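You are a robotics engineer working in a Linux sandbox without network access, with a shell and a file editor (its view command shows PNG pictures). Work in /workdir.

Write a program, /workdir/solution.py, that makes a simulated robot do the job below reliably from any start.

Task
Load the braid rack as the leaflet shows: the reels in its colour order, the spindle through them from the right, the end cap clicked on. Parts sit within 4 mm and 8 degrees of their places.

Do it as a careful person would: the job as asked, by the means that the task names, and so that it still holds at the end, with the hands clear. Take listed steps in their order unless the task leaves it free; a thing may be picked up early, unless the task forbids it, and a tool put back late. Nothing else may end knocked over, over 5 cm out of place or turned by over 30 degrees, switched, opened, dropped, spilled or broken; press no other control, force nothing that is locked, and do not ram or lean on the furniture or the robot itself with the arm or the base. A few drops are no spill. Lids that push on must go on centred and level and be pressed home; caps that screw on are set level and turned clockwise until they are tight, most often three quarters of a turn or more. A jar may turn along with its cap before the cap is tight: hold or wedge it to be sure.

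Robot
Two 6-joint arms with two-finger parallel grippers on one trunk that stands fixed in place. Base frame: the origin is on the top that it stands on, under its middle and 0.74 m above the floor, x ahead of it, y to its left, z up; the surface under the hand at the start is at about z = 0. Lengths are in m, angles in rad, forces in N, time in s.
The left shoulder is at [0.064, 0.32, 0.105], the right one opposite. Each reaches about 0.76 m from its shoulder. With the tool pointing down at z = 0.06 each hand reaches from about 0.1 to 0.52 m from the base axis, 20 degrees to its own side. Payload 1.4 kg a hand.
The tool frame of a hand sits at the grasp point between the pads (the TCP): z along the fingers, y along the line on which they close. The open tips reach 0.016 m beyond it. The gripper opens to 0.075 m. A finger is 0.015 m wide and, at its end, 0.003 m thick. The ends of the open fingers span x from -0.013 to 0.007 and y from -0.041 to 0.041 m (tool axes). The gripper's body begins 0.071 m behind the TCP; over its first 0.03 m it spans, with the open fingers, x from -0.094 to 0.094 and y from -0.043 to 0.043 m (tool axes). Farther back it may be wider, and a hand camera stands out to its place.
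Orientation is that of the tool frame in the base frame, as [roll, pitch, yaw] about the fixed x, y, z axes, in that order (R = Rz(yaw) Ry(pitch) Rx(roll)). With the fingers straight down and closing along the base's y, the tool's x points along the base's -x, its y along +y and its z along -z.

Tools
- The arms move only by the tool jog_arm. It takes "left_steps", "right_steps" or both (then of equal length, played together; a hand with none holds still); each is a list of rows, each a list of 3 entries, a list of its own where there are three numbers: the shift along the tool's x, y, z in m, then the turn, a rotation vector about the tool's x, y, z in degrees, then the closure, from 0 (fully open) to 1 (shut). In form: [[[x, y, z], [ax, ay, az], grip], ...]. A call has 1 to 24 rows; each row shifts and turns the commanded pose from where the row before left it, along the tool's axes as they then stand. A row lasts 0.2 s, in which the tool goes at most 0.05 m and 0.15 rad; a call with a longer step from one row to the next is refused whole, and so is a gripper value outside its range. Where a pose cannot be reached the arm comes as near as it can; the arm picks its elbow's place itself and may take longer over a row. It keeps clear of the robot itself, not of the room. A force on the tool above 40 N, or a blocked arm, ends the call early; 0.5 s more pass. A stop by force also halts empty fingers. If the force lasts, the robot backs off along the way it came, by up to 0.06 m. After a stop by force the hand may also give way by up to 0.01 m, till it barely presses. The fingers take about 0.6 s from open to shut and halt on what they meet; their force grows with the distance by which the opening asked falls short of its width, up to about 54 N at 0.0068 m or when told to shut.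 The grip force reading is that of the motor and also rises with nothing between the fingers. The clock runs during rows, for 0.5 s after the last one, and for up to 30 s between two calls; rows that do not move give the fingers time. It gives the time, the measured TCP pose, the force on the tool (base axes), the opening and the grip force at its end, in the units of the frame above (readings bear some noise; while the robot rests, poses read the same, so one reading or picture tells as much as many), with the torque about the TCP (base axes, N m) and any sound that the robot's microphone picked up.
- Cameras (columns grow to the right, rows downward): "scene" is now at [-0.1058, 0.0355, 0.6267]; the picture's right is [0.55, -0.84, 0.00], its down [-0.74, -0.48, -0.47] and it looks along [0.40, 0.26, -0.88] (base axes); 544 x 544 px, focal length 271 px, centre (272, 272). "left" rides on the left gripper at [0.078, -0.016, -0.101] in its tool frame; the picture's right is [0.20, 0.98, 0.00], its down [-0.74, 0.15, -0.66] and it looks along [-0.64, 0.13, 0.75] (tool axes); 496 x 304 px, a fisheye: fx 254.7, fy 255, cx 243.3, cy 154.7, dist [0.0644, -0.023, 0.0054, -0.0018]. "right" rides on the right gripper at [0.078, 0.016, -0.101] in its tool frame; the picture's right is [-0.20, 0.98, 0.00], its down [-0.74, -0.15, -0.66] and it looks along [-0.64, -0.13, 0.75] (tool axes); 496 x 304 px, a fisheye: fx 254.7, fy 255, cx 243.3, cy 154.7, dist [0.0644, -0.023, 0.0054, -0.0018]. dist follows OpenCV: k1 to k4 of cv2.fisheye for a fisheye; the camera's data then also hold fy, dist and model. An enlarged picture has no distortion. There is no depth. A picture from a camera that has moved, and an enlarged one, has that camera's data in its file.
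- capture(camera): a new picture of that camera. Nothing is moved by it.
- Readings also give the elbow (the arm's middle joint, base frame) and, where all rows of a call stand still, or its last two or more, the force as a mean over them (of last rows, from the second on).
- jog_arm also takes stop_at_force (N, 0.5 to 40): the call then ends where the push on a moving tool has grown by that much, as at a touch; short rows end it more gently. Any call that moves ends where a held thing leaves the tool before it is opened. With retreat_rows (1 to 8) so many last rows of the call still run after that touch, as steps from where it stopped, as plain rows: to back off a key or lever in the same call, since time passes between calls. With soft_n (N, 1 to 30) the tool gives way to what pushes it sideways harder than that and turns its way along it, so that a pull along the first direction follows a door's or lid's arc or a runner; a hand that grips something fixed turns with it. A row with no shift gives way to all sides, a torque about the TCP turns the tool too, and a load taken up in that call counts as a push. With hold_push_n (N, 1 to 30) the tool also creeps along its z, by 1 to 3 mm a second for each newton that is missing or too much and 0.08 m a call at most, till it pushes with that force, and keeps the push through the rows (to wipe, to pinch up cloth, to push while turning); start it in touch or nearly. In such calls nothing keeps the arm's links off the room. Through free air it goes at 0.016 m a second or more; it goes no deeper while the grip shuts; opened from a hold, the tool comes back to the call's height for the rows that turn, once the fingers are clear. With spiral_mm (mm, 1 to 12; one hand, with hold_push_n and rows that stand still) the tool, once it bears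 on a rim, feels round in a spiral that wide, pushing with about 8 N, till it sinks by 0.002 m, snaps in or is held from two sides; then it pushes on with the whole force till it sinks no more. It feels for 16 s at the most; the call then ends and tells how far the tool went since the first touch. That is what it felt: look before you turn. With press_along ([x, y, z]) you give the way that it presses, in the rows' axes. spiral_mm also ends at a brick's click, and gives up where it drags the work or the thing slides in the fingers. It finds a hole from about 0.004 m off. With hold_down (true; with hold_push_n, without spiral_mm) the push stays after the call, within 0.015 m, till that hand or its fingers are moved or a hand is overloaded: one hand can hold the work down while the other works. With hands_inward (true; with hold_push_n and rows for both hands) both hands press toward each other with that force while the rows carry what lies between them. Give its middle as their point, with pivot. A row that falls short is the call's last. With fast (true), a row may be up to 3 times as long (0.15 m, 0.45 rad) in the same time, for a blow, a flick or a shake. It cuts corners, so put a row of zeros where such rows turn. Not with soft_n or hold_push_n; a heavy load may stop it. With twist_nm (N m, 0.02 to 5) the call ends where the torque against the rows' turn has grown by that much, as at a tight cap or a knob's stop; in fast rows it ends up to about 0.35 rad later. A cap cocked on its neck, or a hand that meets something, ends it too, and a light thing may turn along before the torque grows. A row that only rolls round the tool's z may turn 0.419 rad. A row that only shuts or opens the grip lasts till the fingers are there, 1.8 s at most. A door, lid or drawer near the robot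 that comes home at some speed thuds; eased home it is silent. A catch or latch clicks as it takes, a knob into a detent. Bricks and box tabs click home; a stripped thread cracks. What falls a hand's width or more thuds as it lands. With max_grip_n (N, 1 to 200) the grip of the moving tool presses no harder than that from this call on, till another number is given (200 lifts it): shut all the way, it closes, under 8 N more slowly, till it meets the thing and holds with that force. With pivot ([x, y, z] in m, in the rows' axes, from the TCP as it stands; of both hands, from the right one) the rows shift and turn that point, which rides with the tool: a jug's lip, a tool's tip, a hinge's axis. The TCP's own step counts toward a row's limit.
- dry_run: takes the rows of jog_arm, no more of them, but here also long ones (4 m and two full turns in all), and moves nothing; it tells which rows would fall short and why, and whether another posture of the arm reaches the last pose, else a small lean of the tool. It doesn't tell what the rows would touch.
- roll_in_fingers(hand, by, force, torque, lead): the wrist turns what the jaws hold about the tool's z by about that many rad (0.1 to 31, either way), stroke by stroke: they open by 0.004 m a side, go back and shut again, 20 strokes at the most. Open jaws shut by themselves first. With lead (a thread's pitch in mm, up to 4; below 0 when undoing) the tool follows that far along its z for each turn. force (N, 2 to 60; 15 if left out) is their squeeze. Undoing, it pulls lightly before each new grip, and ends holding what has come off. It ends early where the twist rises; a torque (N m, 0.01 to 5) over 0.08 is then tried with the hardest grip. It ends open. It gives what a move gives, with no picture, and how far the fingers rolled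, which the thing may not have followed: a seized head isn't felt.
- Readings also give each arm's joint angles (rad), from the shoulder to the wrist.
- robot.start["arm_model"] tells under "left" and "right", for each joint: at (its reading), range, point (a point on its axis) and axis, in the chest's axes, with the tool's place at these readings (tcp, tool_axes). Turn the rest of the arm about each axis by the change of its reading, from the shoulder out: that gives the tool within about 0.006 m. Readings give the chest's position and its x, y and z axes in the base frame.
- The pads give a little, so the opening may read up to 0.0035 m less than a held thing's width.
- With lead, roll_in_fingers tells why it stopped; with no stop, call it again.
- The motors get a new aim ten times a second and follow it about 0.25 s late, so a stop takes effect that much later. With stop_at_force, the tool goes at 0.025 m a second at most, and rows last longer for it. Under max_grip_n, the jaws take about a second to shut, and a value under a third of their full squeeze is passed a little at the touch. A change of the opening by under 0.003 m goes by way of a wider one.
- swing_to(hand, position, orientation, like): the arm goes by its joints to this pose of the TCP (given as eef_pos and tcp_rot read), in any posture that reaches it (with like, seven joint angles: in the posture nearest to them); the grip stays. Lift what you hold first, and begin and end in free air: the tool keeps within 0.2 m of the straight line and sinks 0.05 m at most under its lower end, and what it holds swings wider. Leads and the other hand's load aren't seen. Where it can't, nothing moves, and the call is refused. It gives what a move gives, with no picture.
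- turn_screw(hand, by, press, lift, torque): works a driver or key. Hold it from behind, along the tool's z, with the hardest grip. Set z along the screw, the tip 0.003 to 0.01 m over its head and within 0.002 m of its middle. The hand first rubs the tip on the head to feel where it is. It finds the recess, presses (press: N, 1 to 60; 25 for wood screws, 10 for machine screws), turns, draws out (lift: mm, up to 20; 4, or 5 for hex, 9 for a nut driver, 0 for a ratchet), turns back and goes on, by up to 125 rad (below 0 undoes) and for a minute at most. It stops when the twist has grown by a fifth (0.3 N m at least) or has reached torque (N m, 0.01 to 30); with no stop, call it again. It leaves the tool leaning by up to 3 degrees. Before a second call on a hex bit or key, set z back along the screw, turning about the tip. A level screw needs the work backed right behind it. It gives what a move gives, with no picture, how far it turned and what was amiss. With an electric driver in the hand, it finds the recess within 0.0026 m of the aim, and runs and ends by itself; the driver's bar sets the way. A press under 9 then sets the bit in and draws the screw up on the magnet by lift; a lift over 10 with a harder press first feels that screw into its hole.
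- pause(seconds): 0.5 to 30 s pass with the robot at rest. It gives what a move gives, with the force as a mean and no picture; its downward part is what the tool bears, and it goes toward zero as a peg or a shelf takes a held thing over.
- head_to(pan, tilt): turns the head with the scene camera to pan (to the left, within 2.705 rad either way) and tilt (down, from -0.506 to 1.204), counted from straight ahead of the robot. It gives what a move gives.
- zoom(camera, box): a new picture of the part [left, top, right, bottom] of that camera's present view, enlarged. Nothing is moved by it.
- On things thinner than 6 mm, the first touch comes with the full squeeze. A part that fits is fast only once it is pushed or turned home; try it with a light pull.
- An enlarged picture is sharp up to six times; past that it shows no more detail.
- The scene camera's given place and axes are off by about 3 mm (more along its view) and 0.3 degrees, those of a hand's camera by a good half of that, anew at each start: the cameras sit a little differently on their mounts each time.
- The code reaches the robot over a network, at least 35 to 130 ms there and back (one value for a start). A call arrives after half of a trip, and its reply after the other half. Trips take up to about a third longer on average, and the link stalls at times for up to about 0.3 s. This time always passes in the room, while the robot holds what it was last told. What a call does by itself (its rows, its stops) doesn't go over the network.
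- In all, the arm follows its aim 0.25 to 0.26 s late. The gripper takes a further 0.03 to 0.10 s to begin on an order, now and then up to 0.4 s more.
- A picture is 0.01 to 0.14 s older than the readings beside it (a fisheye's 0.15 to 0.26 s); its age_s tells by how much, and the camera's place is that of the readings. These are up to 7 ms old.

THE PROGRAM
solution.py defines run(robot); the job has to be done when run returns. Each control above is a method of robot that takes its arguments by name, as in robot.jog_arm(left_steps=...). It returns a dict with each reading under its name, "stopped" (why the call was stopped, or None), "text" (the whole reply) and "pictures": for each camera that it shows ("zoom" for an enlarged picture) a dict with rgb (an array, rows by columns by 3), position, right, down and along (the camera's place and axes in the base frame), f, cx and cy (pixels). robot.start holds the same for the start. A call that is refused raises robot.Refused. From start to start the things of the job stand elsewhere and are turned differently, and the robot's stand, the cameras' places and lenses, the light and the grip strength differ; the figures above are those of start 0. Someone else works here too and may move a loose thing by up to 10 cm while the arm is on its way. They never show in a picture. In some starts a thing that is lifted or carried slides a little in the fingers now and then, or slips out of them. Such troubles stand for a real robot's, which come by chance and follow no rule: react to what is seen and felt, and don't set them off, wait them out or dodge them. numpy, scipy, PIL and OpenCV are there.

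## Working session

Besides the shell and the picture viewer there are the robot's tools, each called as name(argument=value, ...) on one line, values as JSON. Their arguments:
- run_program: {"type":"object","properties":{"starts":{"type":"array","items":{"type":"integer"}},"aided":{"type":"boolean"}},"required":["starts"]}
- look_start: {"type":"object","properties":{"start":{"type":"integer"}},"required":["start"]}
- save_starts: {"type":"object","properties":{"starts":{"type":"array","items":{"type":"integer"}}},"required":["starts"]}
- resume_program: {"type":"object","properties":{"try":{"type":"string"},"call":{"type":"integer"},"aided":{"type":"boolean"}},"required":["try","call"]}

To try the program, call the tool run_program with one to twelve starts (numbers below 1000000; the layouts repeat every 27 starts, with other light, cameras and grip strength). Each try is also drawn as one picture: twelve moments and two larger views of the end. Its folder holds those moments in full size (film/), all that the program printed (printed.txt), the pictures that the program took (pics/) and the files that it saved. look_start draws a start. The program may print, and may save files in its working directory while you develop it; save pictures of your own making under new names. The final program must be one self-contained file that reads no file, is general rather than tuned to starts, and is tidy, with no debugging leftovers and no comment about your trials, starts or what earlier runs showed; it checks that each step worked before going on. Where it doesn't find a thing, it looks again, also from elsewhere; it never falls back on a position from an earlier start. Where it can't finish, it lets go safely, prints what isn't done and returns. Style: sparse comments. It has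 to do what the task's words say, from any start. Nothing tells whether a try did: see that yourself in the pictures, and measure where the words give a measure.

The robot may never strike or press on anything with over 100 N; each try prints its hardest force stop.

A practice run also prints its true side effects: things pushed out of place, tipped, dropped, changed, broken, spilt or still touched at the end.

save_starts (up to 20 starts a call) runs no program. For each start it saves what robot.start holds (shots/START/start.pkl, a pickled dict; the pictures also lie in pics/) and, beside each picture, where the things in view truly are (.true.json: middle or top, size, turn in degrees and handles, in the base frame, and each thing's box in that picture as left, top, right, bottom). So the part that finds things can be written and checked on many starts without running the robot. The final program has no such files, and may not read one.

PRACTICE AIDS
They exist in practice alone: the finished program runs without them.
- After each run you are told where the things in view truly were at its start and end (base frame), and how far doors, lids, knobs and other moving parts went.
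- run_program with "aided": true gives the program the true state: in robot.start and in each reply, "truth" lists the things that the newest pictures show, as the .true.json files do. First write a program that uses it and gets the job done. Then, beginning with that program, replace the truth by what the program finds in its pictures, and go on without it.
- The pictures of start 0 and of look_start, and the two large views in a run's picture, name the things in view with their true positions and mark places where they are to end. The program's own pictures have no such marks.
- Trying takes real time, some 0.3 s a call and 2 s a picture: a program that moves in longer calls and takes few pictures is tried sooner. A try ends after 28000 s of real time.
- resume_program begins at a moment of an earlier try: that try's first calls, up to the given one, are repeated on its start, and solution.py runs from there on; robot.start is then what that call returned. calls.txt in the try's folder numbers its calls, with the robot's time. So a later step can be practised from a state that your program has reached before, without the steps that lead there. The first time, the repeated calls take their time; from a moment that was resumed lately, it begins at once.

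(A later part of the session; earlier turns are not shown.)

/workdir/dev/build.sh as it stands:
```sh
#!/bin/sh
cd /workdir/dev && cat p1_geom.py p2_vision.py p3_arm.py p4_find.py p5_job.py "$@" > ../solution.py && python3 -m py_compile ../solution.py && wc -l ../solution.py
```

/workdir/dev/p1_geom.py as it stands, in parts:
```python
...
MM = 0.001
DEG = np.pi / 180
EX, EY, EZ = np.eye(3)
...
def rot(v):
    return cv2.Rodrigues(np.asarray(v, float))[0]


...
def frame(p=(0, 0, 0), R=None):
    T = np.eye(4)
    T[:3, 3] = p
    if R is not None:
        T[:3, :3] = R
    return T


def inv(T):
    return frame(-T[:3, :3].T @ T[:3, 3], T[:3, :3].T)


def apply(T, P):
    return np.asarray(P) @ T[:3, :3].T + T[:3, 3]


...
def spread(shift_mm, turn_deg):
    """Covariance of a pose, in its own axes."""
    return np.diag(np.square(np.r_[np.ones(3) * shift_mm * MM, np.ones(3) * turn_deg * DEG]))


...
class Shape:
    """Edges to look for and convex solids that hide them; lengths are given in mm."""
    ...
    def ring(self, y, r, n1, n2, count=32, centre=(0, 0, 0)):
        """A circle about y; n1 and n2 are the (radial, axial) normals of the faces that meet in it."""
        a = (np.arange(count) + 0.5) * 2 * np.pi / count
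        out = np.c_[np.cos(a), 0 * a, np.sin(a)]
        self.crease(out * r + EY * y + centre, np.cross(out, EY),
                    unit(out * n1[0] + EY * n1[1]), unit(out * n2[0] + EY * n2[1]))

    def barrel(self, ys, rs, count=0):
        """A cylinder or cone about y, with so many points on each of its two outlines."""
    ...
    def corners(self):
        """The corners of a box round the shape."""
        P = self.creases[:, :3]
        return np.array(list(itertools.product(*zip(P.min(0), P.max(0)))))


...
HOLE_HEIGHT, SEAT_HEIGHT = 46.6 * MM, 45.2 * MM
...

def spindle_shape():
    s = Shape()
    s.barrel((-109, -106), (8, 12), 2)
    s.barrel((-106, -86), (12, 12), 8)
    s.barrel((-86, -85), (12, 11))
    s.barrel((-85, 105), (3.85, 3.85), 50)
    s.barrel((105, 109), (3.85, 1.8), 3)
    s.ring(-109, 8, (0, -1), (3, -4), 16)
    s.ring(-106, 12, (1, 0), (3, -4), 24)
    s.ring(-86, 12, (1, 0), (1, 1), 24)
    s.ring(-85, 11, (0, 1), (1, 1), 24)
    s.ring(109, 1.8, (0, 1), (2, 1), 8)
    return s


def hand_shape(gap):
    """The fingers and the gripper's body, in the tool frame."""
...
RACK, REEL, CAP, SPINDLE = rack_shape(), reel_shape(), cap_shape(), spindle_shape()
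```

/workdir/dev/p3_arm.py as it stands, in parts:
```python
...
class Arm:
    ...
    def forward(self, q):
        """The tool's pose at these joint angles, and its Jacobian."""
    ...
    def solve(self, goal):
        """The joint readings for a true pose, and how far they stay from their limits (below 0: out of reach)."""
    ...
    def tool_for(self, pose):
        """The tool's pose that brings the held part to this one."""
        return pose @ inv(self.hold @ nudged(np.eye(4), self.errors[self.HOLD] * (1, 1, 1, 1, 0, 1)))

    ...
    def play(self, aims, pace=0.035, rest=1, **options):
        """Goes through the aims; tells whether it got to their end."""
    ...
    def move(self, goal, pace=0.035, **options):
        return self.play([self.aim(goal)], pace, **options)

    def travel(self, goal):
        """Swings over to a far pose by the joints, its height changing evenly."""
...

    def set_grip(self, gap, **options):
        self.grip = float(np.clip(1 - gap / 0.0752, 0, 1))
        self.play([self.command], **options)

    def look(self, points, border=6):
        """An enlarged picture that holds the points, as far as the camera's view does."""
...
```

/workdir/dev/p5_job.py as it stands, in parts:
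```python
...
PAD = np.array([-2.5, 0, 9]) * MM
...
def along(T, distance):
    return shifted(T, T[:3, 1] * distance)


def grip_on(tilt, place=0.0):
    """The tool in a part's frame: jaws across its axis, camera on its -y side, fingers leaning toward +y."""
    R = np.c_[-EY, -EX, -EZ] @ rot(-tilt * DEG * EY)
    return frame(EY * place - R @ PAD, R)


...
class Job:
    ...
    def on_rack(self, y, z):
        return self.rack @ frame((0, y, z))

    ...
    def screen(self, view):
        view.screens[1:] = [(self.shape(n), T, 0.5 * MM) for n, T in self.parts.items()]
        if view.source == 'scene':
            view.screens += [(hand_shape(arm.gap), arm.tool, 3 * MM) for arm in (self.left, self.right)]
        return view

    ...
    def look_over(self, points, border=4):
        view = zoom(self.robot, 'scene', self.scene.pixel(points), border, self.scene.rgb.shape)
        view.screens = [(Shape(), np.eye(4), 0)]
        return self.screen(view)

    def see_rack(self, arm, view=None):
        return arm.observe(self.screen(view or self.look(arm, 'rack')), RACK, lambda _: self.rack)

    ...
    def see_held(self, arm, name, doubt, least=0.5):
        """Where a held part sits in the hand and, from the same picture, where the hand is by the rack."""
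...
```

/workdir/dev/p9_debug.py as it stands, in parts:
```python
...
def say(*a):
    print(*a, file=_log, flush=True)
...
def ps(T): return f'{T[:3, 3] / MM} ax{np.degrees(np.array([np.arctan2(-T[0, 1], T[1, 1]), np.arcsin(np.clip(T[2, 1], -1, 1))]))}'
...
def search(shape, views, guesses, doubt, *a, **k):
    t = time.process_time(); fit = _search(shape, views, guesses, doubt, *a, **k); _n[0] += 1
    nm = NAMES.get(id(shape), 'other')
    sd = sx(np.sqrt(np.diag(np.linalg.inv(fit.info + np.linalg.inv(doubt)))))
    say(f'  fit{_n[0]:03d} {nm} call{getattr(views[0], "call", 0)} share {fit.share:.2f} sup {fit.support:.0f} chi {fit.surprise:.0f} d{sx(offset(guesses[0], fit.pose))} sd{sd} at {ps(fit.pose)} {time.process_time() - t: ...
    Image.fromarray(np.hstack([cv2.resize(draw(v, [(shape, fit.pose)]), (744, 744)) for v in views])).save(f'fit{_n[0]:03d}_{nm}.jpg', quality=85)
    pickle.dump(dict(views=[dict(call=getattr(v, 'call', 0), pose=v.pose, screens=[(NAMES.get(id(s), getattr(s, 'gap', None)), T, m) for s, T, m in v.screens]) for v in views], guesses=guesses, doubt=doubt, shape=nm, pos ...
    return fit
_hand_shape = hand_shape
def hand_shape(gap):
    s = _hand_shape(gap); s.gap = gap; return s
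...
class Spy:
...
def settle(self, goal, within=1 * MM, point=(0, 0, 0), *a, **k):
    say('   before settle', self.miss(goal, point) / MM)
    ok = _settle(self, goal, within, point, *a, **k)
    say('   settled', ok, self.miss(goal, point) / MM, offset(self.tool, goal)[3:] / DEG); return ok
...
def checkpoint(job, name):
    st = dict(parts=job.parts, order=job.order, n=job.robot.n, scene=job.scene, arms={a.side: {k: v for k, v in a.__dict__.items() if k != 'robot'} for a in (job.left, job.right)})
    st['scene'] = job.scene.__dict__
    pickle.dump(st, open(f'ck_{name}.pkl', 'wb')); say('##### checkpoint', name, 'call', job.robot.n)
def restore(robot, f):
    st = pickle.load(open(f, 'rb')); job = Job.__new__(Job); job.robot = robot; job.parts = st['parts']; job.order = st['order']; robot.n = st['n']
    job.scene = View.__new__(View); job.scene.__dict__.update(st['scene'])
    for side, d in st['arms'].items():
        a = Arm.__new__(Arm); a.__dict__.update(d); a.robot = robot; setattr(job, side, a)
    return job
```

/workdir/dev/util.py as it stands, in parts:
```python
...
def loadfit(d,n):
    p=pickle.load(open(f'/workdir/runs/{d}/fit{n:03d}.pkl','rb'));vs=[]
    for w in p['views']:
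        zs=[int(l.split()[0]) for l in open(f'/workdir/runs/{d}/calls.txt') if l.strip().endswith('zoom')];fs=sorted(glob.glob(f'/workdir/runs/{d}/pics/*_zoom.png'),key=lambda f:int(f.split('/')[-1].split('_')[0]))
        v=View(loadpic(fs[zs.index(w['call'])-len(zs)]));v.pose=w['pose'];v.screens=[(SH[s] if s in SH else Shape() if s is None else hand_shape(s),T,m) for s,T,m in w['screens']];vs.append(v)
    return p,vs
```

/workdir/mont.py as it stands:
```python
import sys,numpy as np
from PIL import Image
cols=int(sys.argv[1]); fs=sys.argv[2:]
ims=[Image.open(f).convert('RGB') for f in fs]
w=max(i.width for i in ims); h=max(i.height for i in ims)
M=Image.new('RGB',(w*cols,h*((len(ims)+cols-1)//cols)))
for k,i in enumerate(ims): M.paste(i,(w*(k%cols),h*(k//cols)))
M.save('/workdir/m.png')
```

View /workdir/m.png

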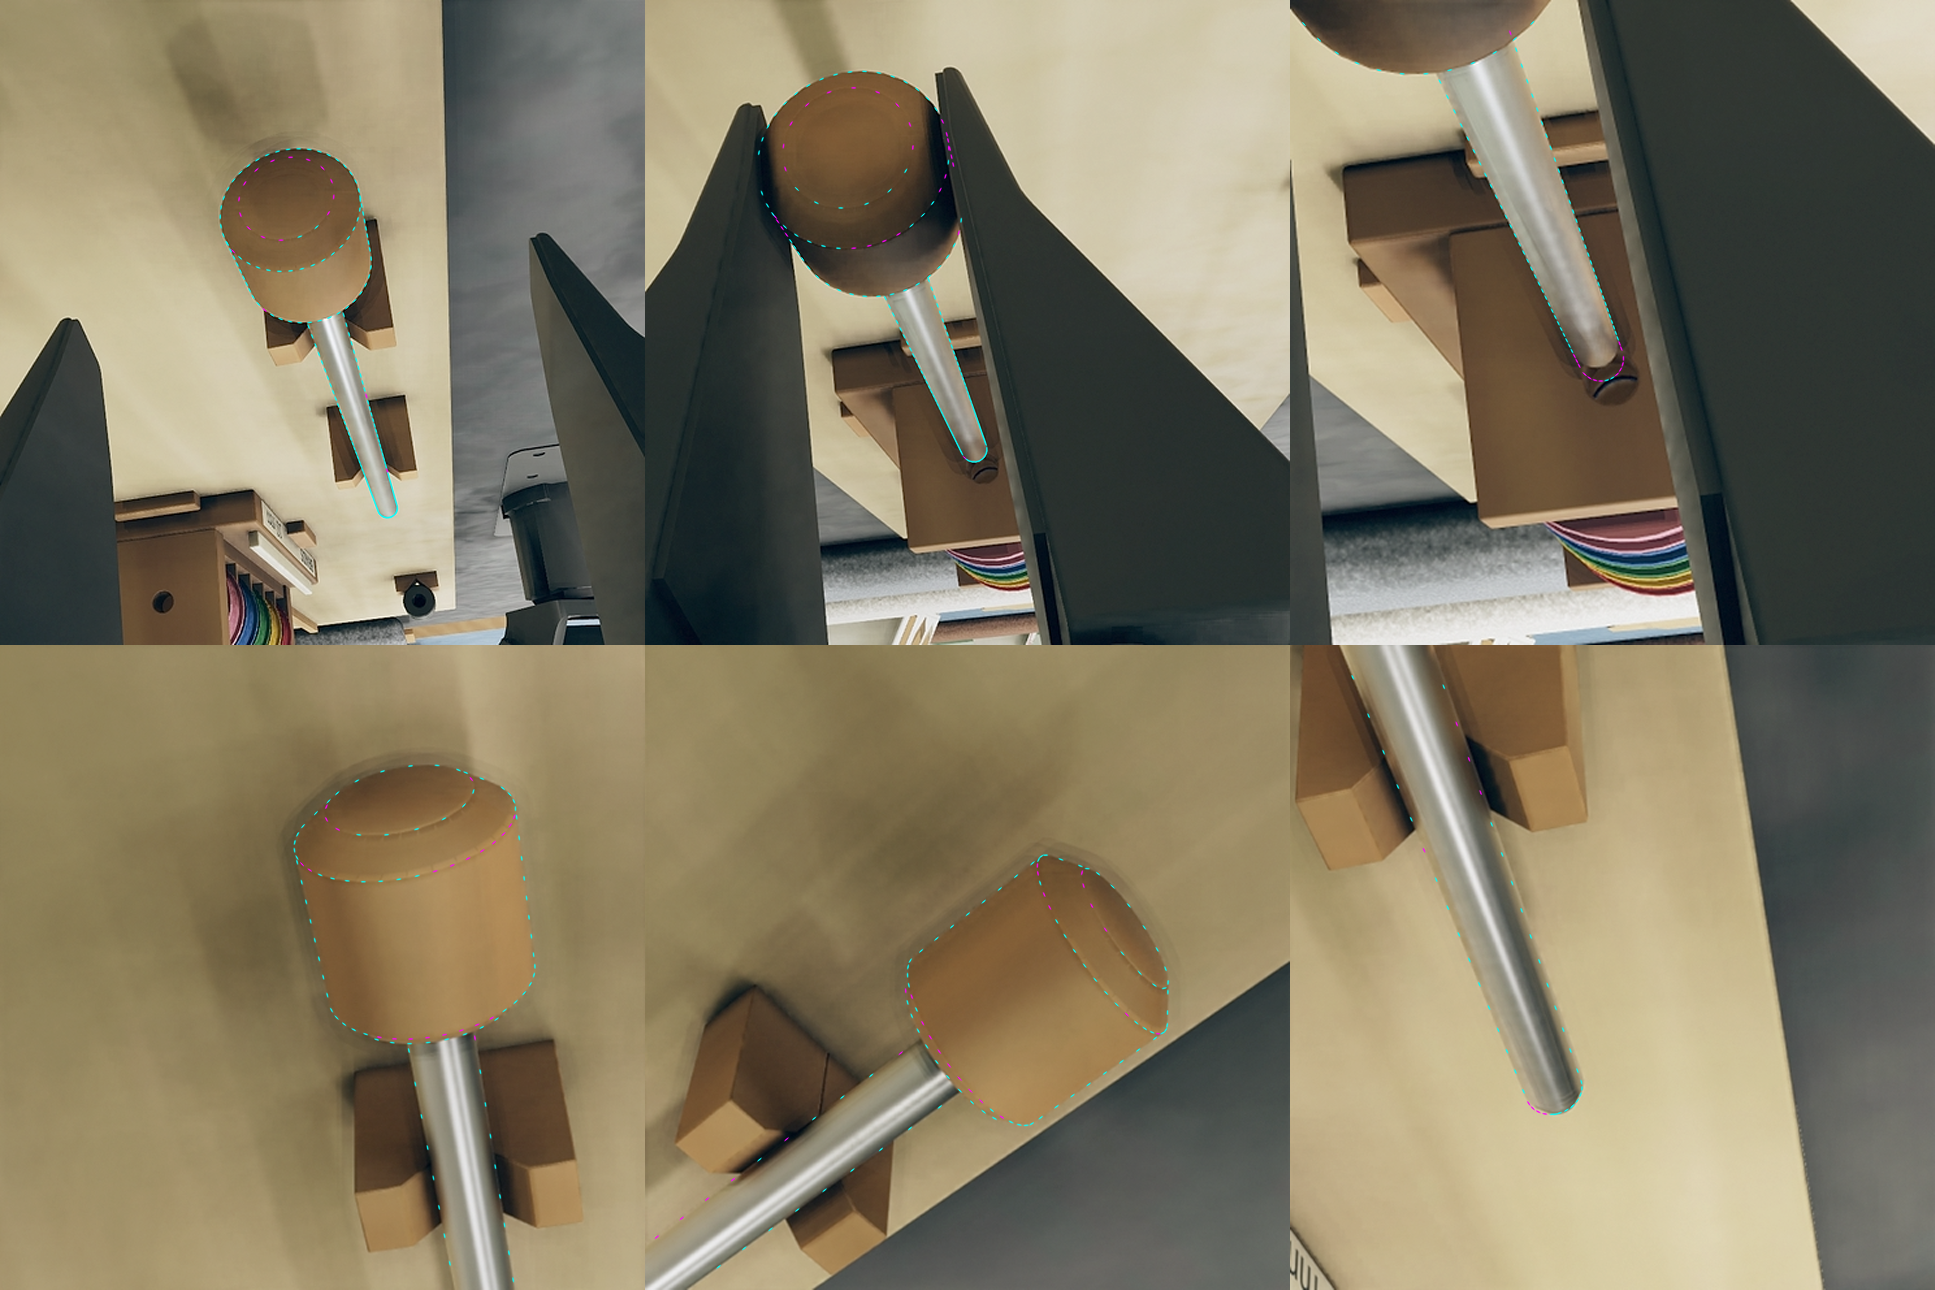

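```bash
cd /workdir && python3 - <<'E'
s=open('dev/p1_geom.py').read()
a=s.index('def spindle_shape');b=s.index('def hand_shape')
s=s[:a]+'''def spindle_shape():
    s = Shape()
    s.barrel((-109, -106), (8, 12), 2)
    s.barrel((-106, -86.7), (12, 12), 8)
    s.barrel((-86.7, -85.2), (12, 10.6))
    s.barrel((-85.2, 106.5), (3.95, 3.95), 40)
    s.barrel((106.5, 109), (3.95, 2.4), 2)
    s.ring(-109, 8, (0, -1), (3, -4), 12)
    s.ring(-106, 12, (1, 0), (3, -4), 36)
    s.ring(-86.7, 12, (1, 0), (1, 1), 36)
    s.ring(106.5, 3.95, (1, 0), (5, 3), 28)
    s.ring(109, 2.4, (0, 1), (5, 3), 8)
    return s


'''+s[b:]
open('dev/p1_geom.py','w').write(s)
s=open('dev/p3_arm.py').read()
s=s.replace('''    def set_grip(''','''    def nudge(self, shift, point, **options):
        """Shifts a point on the tool by the three big joints alone; the wrist, which has most play, stays put."""
        T, J = self.forward(self.q)
        lever = T[:3, :3] @ point
        step = J[:, :3] @ np.linalg.solve(J[:3, :3] + np.cross(J[3:, :3].T, lever).T, shift)
        return self.play([frame(self.command[:3, 3] + step[:3], rot(step[3:]) @ self.command[:3, :3])], **options)

    def set_grip(''')
open('dev/p3_arm.py','w').write(s)
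E
cat > dev/x3.py <<'E'
def run(robot):
    robot = Spy(robot); job = restore(robot, '/workdir/runs/010_start2/ck_before.pkl')
    try:
        arm = job.right; home = job.on_rack(-0.005, HOLE_HEIGHT); TIP = np.array([0, .109, 0])
        tip = lambda: say('TIP', apply(inv(job.rack) @ arm.part, TIP) / MM - (0, -90, 46.6), ps(arm.part))
        L = job.left
        L.travel(job.on_rack(-0.075, 0.115) @ frame(R=rot(EZ * -75 * DEG)) @ grip_on(0) @ frame((0.03, 0, 0)))
        job.see_rack(L)
        def side():
            v = job.screen(L.look(apply(job.rack, [(x, y, z) for x in (-.03, .03) for y in (-.14, -.06) for z in (0, .07)]), 2)); job.see_rack(L, v)
            f = search(SPINDLE, [v], [arm.part], spread(2, (0.5, .1, .5))); say('SIDE', apply(inv(job.rack) @ f.pose, TIP) / MM - (0, -90, 46.6))
        job.see_held(arm, 'spindle', spread(2, (2, .1, 1)), 0.3); tip(); side()
        for k in range(5):
            e = apply(along(home, -0.199), TIP) - apply(arm.part, TIP)
            arm.nudge(e, apply(inv(arm.tool) @ arm.part, TIP)); tip()
            job.see_held(arm, 'spindle', spread(.3, (.3, .1, .3)), 0.3); tip()
        side()
        L.travel(job.on_rack(0.25, 0.115) @ grip_on(0))
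        checkpoint(job, 'aimed')
        for k in range(4):
            arm.nudge(home[:3, 1] * 0.005, apply(inv(arm.tool) @ arm.part, TIP), pace=0.003); tip()
            v = job.look_over(job.corners('spindle', 'rack'))
        checkpoint(job, 'in')
    except Exception:
        say(traceback.format_exc()); print(traceback.format_exc()[-600:])
E
dev/build.sh p9_debug.py x3.py; cat > dev/lg.sh <<'E'
#!/bin/sh
# lg.sh RUN [from] : condensed log
python3 - "$@" <<'P'
import sys,re,glob
d=glob.glob('/workdir/runs/'+sys.argv[1]+'*')[0];lo=int(sys.argv[2]) if len(sys.argv)>2 else 0;hi=int(sys.argv[3]) if len(sys.argv)>3 else 10**6;n=0
for l in open(d+'/log.txt'):
    m=re.match(r'(\d+) t',l)
    if m:n=int(m.group(1))
    if not lo<=n<=hi or 'settle' in l and 'settled False' not in l:continue
    if 'truth' in l[:9]:
        l=re.sub(r"\('braid reel', \(0.289, [0-9.]+, 0.041\)[^)]*\)|\('braid reel', \(0.259, [0-9.]+, 0.05[78]\)[^)]*\)|\('end cap', \(0.154, 0.45, 0.033\)[^)]*\)",'',l);l=re.sub(' +',' ',l)
        if '(' not in l:continue
    l=re.sub(r' sd\[[^]]*\]| [0-9.]+s (observe|measure).*|<_run_code| gf [0-9.]+','',l);l=re.sub(r'(?<=\S) +',' ',l).replace('[ ','[')
    print(l.rstrip()[:200])
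P
E
chmod +x dev/lg.sh
```

```text
871 ../solution.py
```

resume_program(try="010_start2", call=210, aided=true)

```text
start 2: the program ran to its end; ended at 338 s after 24 calls; force stops 0; side effects: rk spindle is still touched; picture: runs/011_start2/film.png
truly, at the start (base frame, m): braid reel middle [0.289, 0.475, 0.041], turned 145.0 degrees; braid reel middle [0.289, 0.64, 0.041], turned 145.0 degrees; braid reel middle [0.289, 0.42, 0.041], turned 145.0 degrees; braid reel middle [0.289, 0.585, 0.041], turned 145.0 degrees; braid reel middle [0.289, 0.53, 0.041], turned 145.0 degrees; steel spindle middle [0.154, 0.025, 0.037], turned -83.0 degrees; end cap middle [0.154, 0.45, 0.033], turned 90.0 degrees; fabric bolt middle [0.414, -0.31, 0.02], turned -89.0 degrees; fabric bolt middle [0.414, 0.81, 0.02], turned -91.0 degrees; braid board middle [0.239, 0.25, 0.02], turned -90.0 degrees; braid rack middle [0.259, 0.25, 0.046], turned -90.0 degrees
truly, at the end (base frame, m): braid reel middle [0.259, 0.313, 0.057], turned 180.0 degrees; braid reel middle [0.259, 0.281, 0.057], turned 4.0 degrees; braid reel middle [0.259, 0.25, 0.057], turned 0.0 degrees; braid reel middle [0.259, 0.22, 0.057], turned 0.0 degrees; braid reel middle [0.259, 0.189, 0.057], turned 0.0 degrees; steel spindle middle [0.261, 0.065, 0.059], turned 152.0 degrees; braid rack middle [0.259, 0.25, 0.046], turned -90.0 degrees; braid board middle [0.239, 0.25, 0.02], turned -90.0 degrees; fabric bolt middle [0.414, -0.31, 0.02], turned -89.0 degrees; braid leaflet middle [0.535, 0.301, 0.133], turned -92.0 degrees; fabric bolt middle [0.414, 0.81, 0.02], turned -91.0 degrees
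```

```bash
cd /workdir && dev/lg.sh 011
```

```text
211 t312.6 l travel tcp[227. 168.5 137.8] lag[2. -0.7 -2.1][-0. -0.5 0.2] F[1. -0.7 0.8] gap 74.6
 truth 212 ('braid rack', (0.259, 0.25, 0.046), -90.0, 0) ('steel spindle', (0.259, 0.047, 0.057), 136.0, 91)
  fit001 rack call212 share 0.78 sup 284 chi 1 d[0.7 -3.1 1.2 -0.3 -0.4 -0.2] at [259.7 246.9 13.2] ax[-0.2 -0.3]
  fit002 spindle call213 share 0.78 sup 87 chi 1 d[0.5 1.2 -1.5 -0.5 -0. -0.2] at [259.7 45.7 56.2] ax[-0.3 -0.9]
  fit003 rack call213 share 0.54 sup 60 chi 0 d[-0.1 0. 0.1 -0. 0. -0. ] at [258.9 250. 12.1] ax[-0. -0.]
TIP [1.2 -5.4 -4.1] [259.7 45.6 56.1] ax[-0.3 -0.8]
  fit004 rack call214 share 0.64 sup 102 chi 1 d[0.1 -0.4 0.3 -0.1 -0.1 0.1] at [259.1 249.6 12.3] ax[0.1 -0.1]
  fit005 spindle call214 share 0.51 sup 24 chi 0 d[0.1 1.1 0.4 -0. -0. 0.1] at [259.8 46.8 56.5] ax[-0.2 -0.9] 0.4s side
SIDE [1.2 -4.3 -3.7]
215 t317.0 r nudge tcp[259.7 -60.2 66.2] lag[0.2 3.3 2.2][1. -0.4 0.3] F[0.9 0.9 -1. ] gap 23.0
TIP [1.8 -4.7 -0.6] [260.4 46.3 58.7] ax[-0.2 -0.4]
 truth 216 ('steel spindle', (0.26, 0.047, 0.058), 150.0, 91)
  fit006 spindle call216 share 0.79 sup 90 chi 0 d[0.1 0.1 -0.2 -0.1 -0. -0. ] at [260.4 46.4 58.5] ax[-0.3 -0.5]
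  fit007 rack call216 share 0.81 sup 91 chi 4 d[1.7 0.2 0.7 0.1 -0.1 -0.1] at [260.7 250.2 12.7] ax[-0.1 0.1]
TIP [0.7 -4.9 -1.5] [259.4 46.1 58.1] ax[-0.1 -0.5]
217 t319.4 r nudge tcp[258.7 -60.3 66.1] lag[-0.2 3. 2.9][1.1 -0.5 0.3] F[1.5 0.6 -1.2] gap 23.0
TIP [0.5 -4.8 -1.3] [259.2 46.2 58.4] ax[-0.2 -0.6]
 truth 218 ('steel spindle', (0.26, 0.047, 0.059), 152.0, 91)
  fit008 spindle call218 share 0.78 sup 88 chi 0 d[0. 0. -0.1 -0. 0. -0. ] at [259.2 46.3 58.3] ax[-0.2 -0.6]
  fit009 rack call218 share 0.80 sup 88 chi 2 d[-0.1 -0.2 -0.9 -0. 0.1 -0. ] at [258.9 249.8 11.1] ax[-0. -0.]
TIP [0.6 -4.6 -0.7] [259.3 46.4 58.9] ax[-0.1 -0.5]
219 t321.7 r nudge tcp[258.8 -59.9 67.4] lag[-0.7 2.4 2.4][0.9 -0.5 0.3] F[0.6 0.2 -1. ] gap 23.0
TIP [0.5 -4.4 1.1] [259.3 46.6 60.2] ax[-0.1 -0.3]
 truth 220 ('steel spindle', (0.26, 0.047, 0.06), 161.0, 90)
  fit010 spindle call220 share 0.78 sup 88 chi 0 d[-0.1 0. 0.1 0. 0. 0. ] at [259.2 46.6 60.3] ax[-0.1 -0.2]
  fit011 rack call220 share 0.83 sup 86 chi 0 d[-0.1 0. 0. 0. 0. -0. ] at [258.9 250. 12. ] ax[-0. 0.]
TIP [0.6 -4.4 1.1] [259.3 46.6 60.2] ax[-0.1 -0.3]
221 t324.0 r nudge tcp[257.8 -60.8 66.7] lag[0. 2.5 2.4][0.9 -0.5 0.1] F[1.1 0.1 -0.1] gap 23.0
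TIP [-0.9 -5.3 -0. ] [258.1 45.7 59.3] ax[-0. -0.4]
 truth 222 ('steel spindle', (0.259, 0.047, 0.059), 155.0, 90)
  fit012 spindle call222 share 0.77 sup 87 chi 0 d[0. 0. -0.1 -0. -0. -0. ] at [258.1 45.8 59.2] ax[-0. -0.4]
  fit013 rack call222 share 0.83 sup 89 chi 1 d[-0.6 -0.1 -0.4 -0. 0. 0. ] at [258.4 249.9 11.6] ax[0. -0.]
TIP [-0.4 -5.2 0.2] [258.5 45.8 59.5] ax[-0. -0.4]
223 t326.6 r nudge tcp[258. -60.8 66.8] lag[0.5 2.7 2.3][0.9 -0.5 0.1] F[0.2 1.6 -1.6] gap 23.0
TIP [-0.5 -5.2 0.1] [258.4 45.8 59.4] ax[-0. -0.4]
  fit014 spindle call224 share 0.79 sup 90 chi 0 d[-0. -0. -0. -0. 0. 0.] at [258.3 45.8 59.4] ax[-0. -0.4]
  fit015 rack call224 share 0.83 sup 92 chi 0 d[-0. -0. 0.1 0. -0. -0. ] at [259. 250. 12.1] ax[-0. 0.]
TIP [-0.6 -5.2 -0. ] [258.4 45.8 59.3] ax[-0. -0.4]
  fit016 rack call225 share 0.65 sup 104 chi 2 d[0.3 -0.4 0.2 -0. -0. 0.1] at [259.3 249.6 12.2] ax[0.1 -0. ]
  fit017 spindle call225 share 0.55 sup 25 chi 0 d[0.3 0.2 0.3 0. -0. 0. ] at [258.6 46.1 59.7] ax[-0. -0.4] 0.5s side
SIDE [-0.3 -4.9 0.3]
226 t332.5 l travel tcp[257.1 498. 139.8] lag[3.3 -2.3 -3.3][-0.8 -0.5 -0.7] F[0.3 0.5 0. ] gap 74.6
##### checkpoint aimed call 226
227 t333.8 r nudge tcp[258.3 -57.1 66.8] lag[1.9 4.2 2.3][0.9 -0.4 0.2] F[-1.3 -1.2 -1.3] gap 23.0 {'pace': 0.003}
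TIP [-2. -1.6 0.3] [257.8 49.4 59.5] ax[0.4 -0.3]
 truth 228 ('steel spindle', (0.258, 0.05, 0.059), 160.0, 90)
229 t335.1 r nudge tcp[259.8 -52.2 66.7] lag[1.9 4.5 2.5][0.8 -0.2 0.4] F[-0.6 -1.1 -1.3] gap 23.0 {'pace': 0.003}
TIP [-2.3 3.4 0.8] [258.4 54.4 59.7] ax[0.9 -0.2]
 truth 230 ('steel spindle', (0.259, 0.054, 0.059), 165.0, 90)
231 t336.4 r nudge tcp[263. -45.4 67.7] lag[0.7 3.5 1.5][0.9 -0.2 0.4] F[-2.6 -2.5 -1.7] gap 23.0 {'pace': 0.003}
TIP [-0.3 10.1 2. ] [261. 61.1 60.8] ax[1.2 -0.1]
 truth 232 ('steel spindle', (0.261, 0.06, 0.06), 156.0, 91)
233 t337.7 r nudge tcp[263.7 -40.5 67.2] lag[1.4 3.7 2. ][0.9 -0.2 0.3] F[-0.3 -0.1 -0.8] gap 23.0 {'pace': 0.003}
TIP [-1.5 15. 1.4] [260.8 66. 60.3] ax[1.7 -0.1]
 truth 234 ('steel spindle', (0.261, 0.065, 0.059), 152.0, 91)
##### checkpoint in call 234
```

```bash
cd /workdir && cat > dev/x4.py <<'E'
def run(robot):
    robot = Spy(robot); job = restore(robot, '/workdir/runs/011_start2/ck_in.pkl')
    try:
        arm = job.right; home = job.on_rack(-0.005, HOLE_HEIGHT); TIP = np.array([0, .109, 0])
        tip = lambda: say('TIP', apply(inv(job.rack) @ arm.part, TIP) / MM - (0, -90, 46.6), 'KNOB', apply(inv(home) @ arm.part, -TIP * .9) / MM + TIP * .9 / MM, ps(arm.part))
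        for d in (175, 150, 120, 90, 60, 36, 20, 6, 0, -4):
            goal = arm.tool_for(along(home, -d * MM))
            arm.move(goal, 0.008); tip()
            if d > 0: arm.settle(goal, 1 * MM, PAD, 1); tip()
            job.see_held(arm, 'spindle', spread(.5, (.5, .1, .5)), 0.3); tip()
            if d in (36, 6): checkpoint(job, f'd{d}')
        v = job.look_over(job.corners('spindle', 'rack'))
        f = search(SPINDLE, [v], [arm.part], spread(2, (0.5, .1, .5)))
        checkpoint(job, 'home')
    except Exception:
        say(traceback.format_exc()); print(traceback.format_exc()[-600:])
E
dev/build.sh p9_debug.py x4.py
```

```text
862 ../solution.py
```

resume_program(try="011_start2", call=234, aided=true)

```text
start 2: the program ran to its end; ended at 374 s after 28 calls; force stops 0; side effects: rk spindle is still touched; picture: runs/012_start2/film.png
truly, at the start (base frame, m): braid reel middle [0.289, 0.475, 0.041], turned 145.0 degrees; braid reel middle [0.289, 0.64, 0.041], turned 145.0 degrees; braid reel middle [0.289, 0.42, 0.041], turned 145.0 degrees; braid reel middle [0.289, 0.585, 0.041], turned 145.0 degrees; braid reel middle [0.289, 0.53, 0.041], turned 145.0 degrees; steel spindle middle [0.154, 0.025, 0.037], turned -83.0 degrees; end cap middle [0.154, 0.45, 0.033], turned 90.0 degrees; fabric bolt middle [0.414, -0.31, 0.02], turned -89.0 degrees; fabric bolt middle [0.414, 0.81, 0.02], turned -91.0 degrees; braid board middle [0.239, 0.25, 0.02], turned -90.0 degrees; braid rack middle [0.259, 0.25, 0.046], turned -90.0 degrees
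truly, at the end (base frame, m): braid reel middle [0.259, 0.313, 0.057], turned 180.0 degrees; braid reel middle [0.259, 0.281, 0.057], turned 0.0 degrees; braid reel middle [0.259, 0.25, 0.057], turned 0.0 degrees; braid reel middle [0.259, 0.22, 0.057], turned 0.0 degrees; braid reel middle [0.259, 0.189, 0.057], turned 0.0 degrees; steel spindle middle [0.259, 0.245, 0.058], turned 142.0 degrees; end cap middle [0.154, 0.45, 0.033], turned 97.0 degrees; braid rack middle [0.259, 0.25, 0.046], turned -90.0 degrees; braid board middle [0.239, 0.25, 0.02], turned -90.0 degrees; braid leaflet middle [0.535, 0.301, 0.133], turned -92.0 degrees; fabric bolt middle [0.414, 0.81, 0.02], turned -91.0 degrees
```

```bash
cd /workdir && dev/lg.sh 012; cd runs/012_start2; python3 ../../mont.py 3 fit0{07,11,12,15,20,21}_*.jpg; mv m.png ../../m.png 2>/dev/null; true
```

```text
235 t338.7 r move tcp[258.6 -36.9 64.3] lag[-0.5 -0.1 0.8][-0.2 -0.1 -0.4] F[0.7 -0.3 -1.1] gap 23.0
TIP [-2.2 18.7 -0.8] KNOB [-0.3 -175.3 -1. ] [257.8 69.7 57.7] ax[0.5 0.1]
   settled False [1.9 -0.5 0.8] [0.4 -0.1 -0.1]
TIP [-2.3 19.5 -1.2] KNOB [-1.9 -174.5 -0.8] [256.9 70.5 57.6] ax[0.1 -0.1]
 truth 237 ('braid rack', (0.259, 0.25, 0.046), -90.0, 0) ('steel spindle', (0.258, 0.071, 0.057), 180.0, 90)
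  fit001 spindle call237 share 0.81 sup 82 chi 0 d[0. -0. 0.2 0.1 -0. -0. ] at [256.9 70.5 57.8] ax[0.1 0. ]
  fit002 rack call237 share 0.81 sup 86 chi 0 d[-1.8 0.8 0.7 0.1 -0.1 0.2] at [257.2 250.8 12.7] ax[0.2 0.1]
TIP [-0.8 18.8 -1.5] KNOB [-1.2 -175.2 -1.2] [258. 69.8 57.2] ax[-0.1 -0.1]
238 t343.2 r move tcp[257.9 -13.5 64.3] lag[0.7 2.3 1.1][0.1 -0.1 -0.1] F[-0.6 -2.2 -0.6] gap 23.0
TIP [-1.8 42.1 -1.5] KNOB [-1. -151.9 -1. ] [257.6 93.1 57.4] ax[0.2 -0.1]
TIP [-1.7 44.7 -0.3] KNOB [-0.4 -149.3 0. ] [258. 95.7 58.5] ax[0.4 -0.1]
 truth 240 ('steel spindle', (0.259, 0.096, 0.058), -179.0, 90)
  fit003 spindle call240 share 0.82 sup 81 chi 0 d[0. -0. 0.2 0.1 -0. 0. ] at [258. 95.7 58.7] ax[0.4 0. ]
  fit004 rack call240 share 0.83 sup 76 chi 0 d[-1.2 0.4 0.4 0. -0. 0.2] at [257.8 250.4 12.4] ax[0.2 0. ]
TIP [-0.6 44.3 -0.3] KNOB [0.1 -149.7 -0.2] [258.8 95.3 58.4] ax[0.2 -0. ]
241 t347.4 r move tcp[257.7 16.3 64.9] lag[0.8 2.4 0.5][0. -0. 0.1] F[-1.1 -2.4 -1.1] gap 23.0
TIP [-1.2 71.8 -0.4] KNOB [-1.1 -122.2 -0.4] [257.8 122.8 58.2] ax[0. -0.]
TIP [-0.5 74.4 0.5] KNOB [0.1 -119.6 0.3] [258.8 125.4 59. ] ax[0.2 0. ]
 truth 243 ('steel spindle', (0.259, 0.126, 0.058), 178.0, 90)
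  fit005 spindle call243 share 0.83 sup 72 chi 0 d[-0. -0. 0.1 0. -0. 0. ] at [258.8 125.4 59.1] ax[0.2 0.1]
  fit006 rack call243 share 0.84 sup 64 chi 0 d[-0.5 0.2 0.7 0. -0.1 0.1] at [258.5 250.2 12.7] ax[0.1 0. ]
TIP [0. 74.2 0. ] KNOB [0.4 -119.8 -0.1] [259.2 125.2 58.5] ax[0.1 0. ]
244 t351.6 r move tcp[259.6 48.7 65.2] lag[-0.5 0.6 0.6][-0.3 -0.1 -0.2] F[-1.7 -2.8 -1.2] gap 23.0
TIP [-0.2 104.3 1.7] KNOB [0.8 -89.7 -0. ] [259.3 155.3 59.4] ax[0.3 0.5]
TIP [-0.2 104.3 1.7] KNOB [0.8 -89.7 -0. ] [259.3 155.3 59.4] ax[0.3 0.5]
 truth 245 ('steel spindle', (0.259, 0.155, 0.057), -169.0, 90)
  fit007 spindle call245 share 0.80 sup 59 chi 0 d[-0.1 -0. 0. 0. 0. 0. ] at [259.2 155.2 59.4] ax[0.3 0.5]
  fit008 rack call245 share 0.81 sup 61 chi 0 d[0.5 0.9 2.2 0.3 -0.1 0. ] at [259.5 250.9 14.2] ax[0. 0.3]
TIP [-0.7 103.5 -0.5] KNOB [0.3 -90.5 -1.4] [258.8 154.5 57.6] ax[0.3 0.3]
246 t354.7 r move tcp[258.7 78.3 66.6] lag[0.3 0.6 -0.5][-0.2 -0. -0.2] F[-1. -1.3 -1.7] gap 23.0
TIP [-1. 133.8 2.3] KNOB [-0.2 -60.2 1.3] [258.4 184.8 60.4] ax[0.2 0.3]
TIP [-0.3 133.9 0.2] KNOB [0.1 -60.1 0.2] [258.9 184.9 58.8] ax[0.1 -0. ]
 truth 248 ('steel spindle', (0.259, 0.185, 0.057), 148.0, 90)
  fit009 spindle call248 share 0.74 sup 45 chi 0 d[-0. 0. -0. -0. 0. 0.] at [258.9 184.9 58.8] ax[0.1 -0. ]
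  fit010 rack call248 share 0.73 sup 56 chi 0 d[0.2 0.6 1.6 0.2 -0. 0. ] at [259.2 250.6 13.6] ax[0. 0.2]
TIP [-0.5 133.5 -1.6] KNOB [-0.1 -60.5 -0.8] [258.7 184.5 57.4] ax[0.1 -0.2]
249 t358.5 r move tcp[258.8 103. 66.3] lag[0.1 -0.3 -0.4][-0.1 0.1 -0.2] F[-0.7 -2.4 -1.3] gap 23.0
TIP [-0.8 158.5 1.5] KNOB [0. -35.5 1. ] [258.6 209.5 59.8] ax[0.2 0.2]
TIP [-0.6 158.2 1.1] KNOB [0. -35.8 1. ] [258.7 209.2 59.6] ax[0.2 0. ]
 truth 251 ('steel spindle', (0.259, 0.209, 0.058), 165.0, 90)
  fit011 spindle call251 share 0.60 sup 31 chi 0 d[-0. -0. -0. -0. -0. 0.] at [258.7 209.2 59.6] ax[0.2 0. ]
  fit012 rack call251 share 0.76 sup 93 chi 0 d[0.2 -0.1 1.1 0.1 -0.1 0.1] at [259.2 249.9 13.1] ax[0.1 0.1]
TIP [-0.6 158.3 -0.1] KNOB [-0.2 -35.7 0.1] [258.6 209.3 58.6] ax[0.1 -0.1]
##### checkpoint d36 call 251
252 t362.2 r move tcp[259.1 116.3 66.2] lag[-0.2 2.3 -0.5][0.2 -0.1 -0.1] F[-1.8 -3.5 -2.2] gap 23.0
TIP [-0.2 171.7 0.2] KNOB [0.3 -22.3 0.9] [259.1 222.7 59.2] ax[0.1 -0.2]
TIP [-0.2 173.7 -0.4] KNOB [-0.4 -20.3 0.5] [258.7 224.7 58.7] ax[-0.1 -0.3]
 truth 254 ('steel spindle', (0.259, 0.224, 0.058), 147.0, 90)
  fit013 spindle call254 share 0.69 sup 34 chi 0 d[-0. -0.1 0. -0. -0. -0. ] at [258.7 224.6 58.7] ax[-0.1 -0.3]
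  fit014 rack call254 share 0.81 sup 120 chi 0 d[-0.4 -0.1 0.9 0.1 0.1 0. ] at [258.6 249.9 12.9] ax[0. 0.1]
TIP [0.1 173.7 -1.4] KNOB [-0.1 -20.3 -0.2] [259. 224.7 57.8] ax[-0.1 -0.3]
255 t365.9 r move tcp[259.9 131.6 65.6] lag[-1. 0.9 0.1][0.1 0.3 -0.2] F[-1.6 -3.2 -1.6] gap 23.0
TIP [0.4 187. -0. ] KNOB [1.1 -7. 0.3] [259.7 238. 58.7] ax[0.2 -0.1]
   settled False [-1. 1. -0.3] [-0.2 -0.1 0.3]
TIP [0.4 187. -0. ] KNOB [1. -7. 0.3] [259.7 238. 58.7] ax[0.2 -0.1]
 truth 257 ('steel spindle', (0.259, 0.237, 0.058), 161.0, 90)
  fit015 spindle call257 share 0.70 sup 34 chi 0 d[0. -0. 0. -0. -0. 0.] at [259.7 238. 58.8] ax[0.2 -0.1]
  fit016 rack call257 share 0.75 sup 117 chi 0 d[0.4 -0.1 0.7 0.1 0. -0. ] at [259.4 249.9 12.7] ax[-0. 0.1]
TIP [-0.1 187.2 -0.9] KNOB [0.6 -6.8 -0.3] [259.3 238.2 58. ] ax[0.2 -0.2]
##### checkpoint d6 call 257
258 t369.5 r move tcp[259.1 137. 65.5] lag[-0.3 1.6 -0.1][0.3 -0.1 -0.2] F[-0.7 -2.7 -1.9] gap 23.0
TIP [-0.4 192.4 -0.7] KNOB [0.3 -1.6 0.2] [259. 243.4 58.4] ax[0.2 -0.2]
 truth 259 ('steel spindle', (0.259, 0.243, 0.058), 151.0, 90)
  fit017 spindle call259 share 0.68 sup 33 chi 0 d[-0. -0. -0. -0. 0. -0.] at [259. 243.4 58.4] ax[0.2 -0.3]
  fit018 rack call259 share 0.76 sup 122 chi 0 d[-0.1 -0.1 0.5 0. -0. -0. ] at [258.9 249.9 12.5] ax[-0. 0.]
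TIP [-0.3 192.5 -1.3] KNOB [0.4 -1.5 -0.2] [259. 243.5 57.9] ax[0.2 -0.3]
260 t372.1 r move tcp[259.1 139.4 65.2] lag[-0.3 3.1 0.1][0.5 -0.1 -0.3] F[-1.6 -3.6 -2.5] gap 23.0
TIP [-0.9 194.7 -1.9] KNOB [0.2 0.8 -0.1] [258.7 245.8 57.6] ax[0.3 -0.5]
 truth 261 ('steel spindle', (0.259, 0.245, 0.058), 141.0, 90)
  fit019 spindle call261 share 0.63 sup 30 chi 0 d[-0. 0. -0. 0. 0. 0.] at [258.7 245.8 57.6] ax[0.3 -0.5]
  fit020 rack call261 share 0.76 sup 122 chi 0 d[-0.6 0.1 0.2 0. 0. 0.1] at [258.4 250.1 12.2] ax[0.1 0. ]
TIP [-0.2 194.7 -2.2] KNOB [0.6 0.7 -0.3] [259.2 245.7 57.4] ax[0.2 -0.5]
 truth 262 ('steel spindle', (0.259, 0.245, 0.058), 142.0, 90)
  fit021 spindle call262 share 0.44 sup 6 chi 0 d[-0.1 -0.5 -0.5 -0.1 -0. 0. ] at [259.1 245.2 56.9] ax[0.3 -0.6] 0.9s _run_code<_run_module_as_main
##### checkpoint home call 262
```

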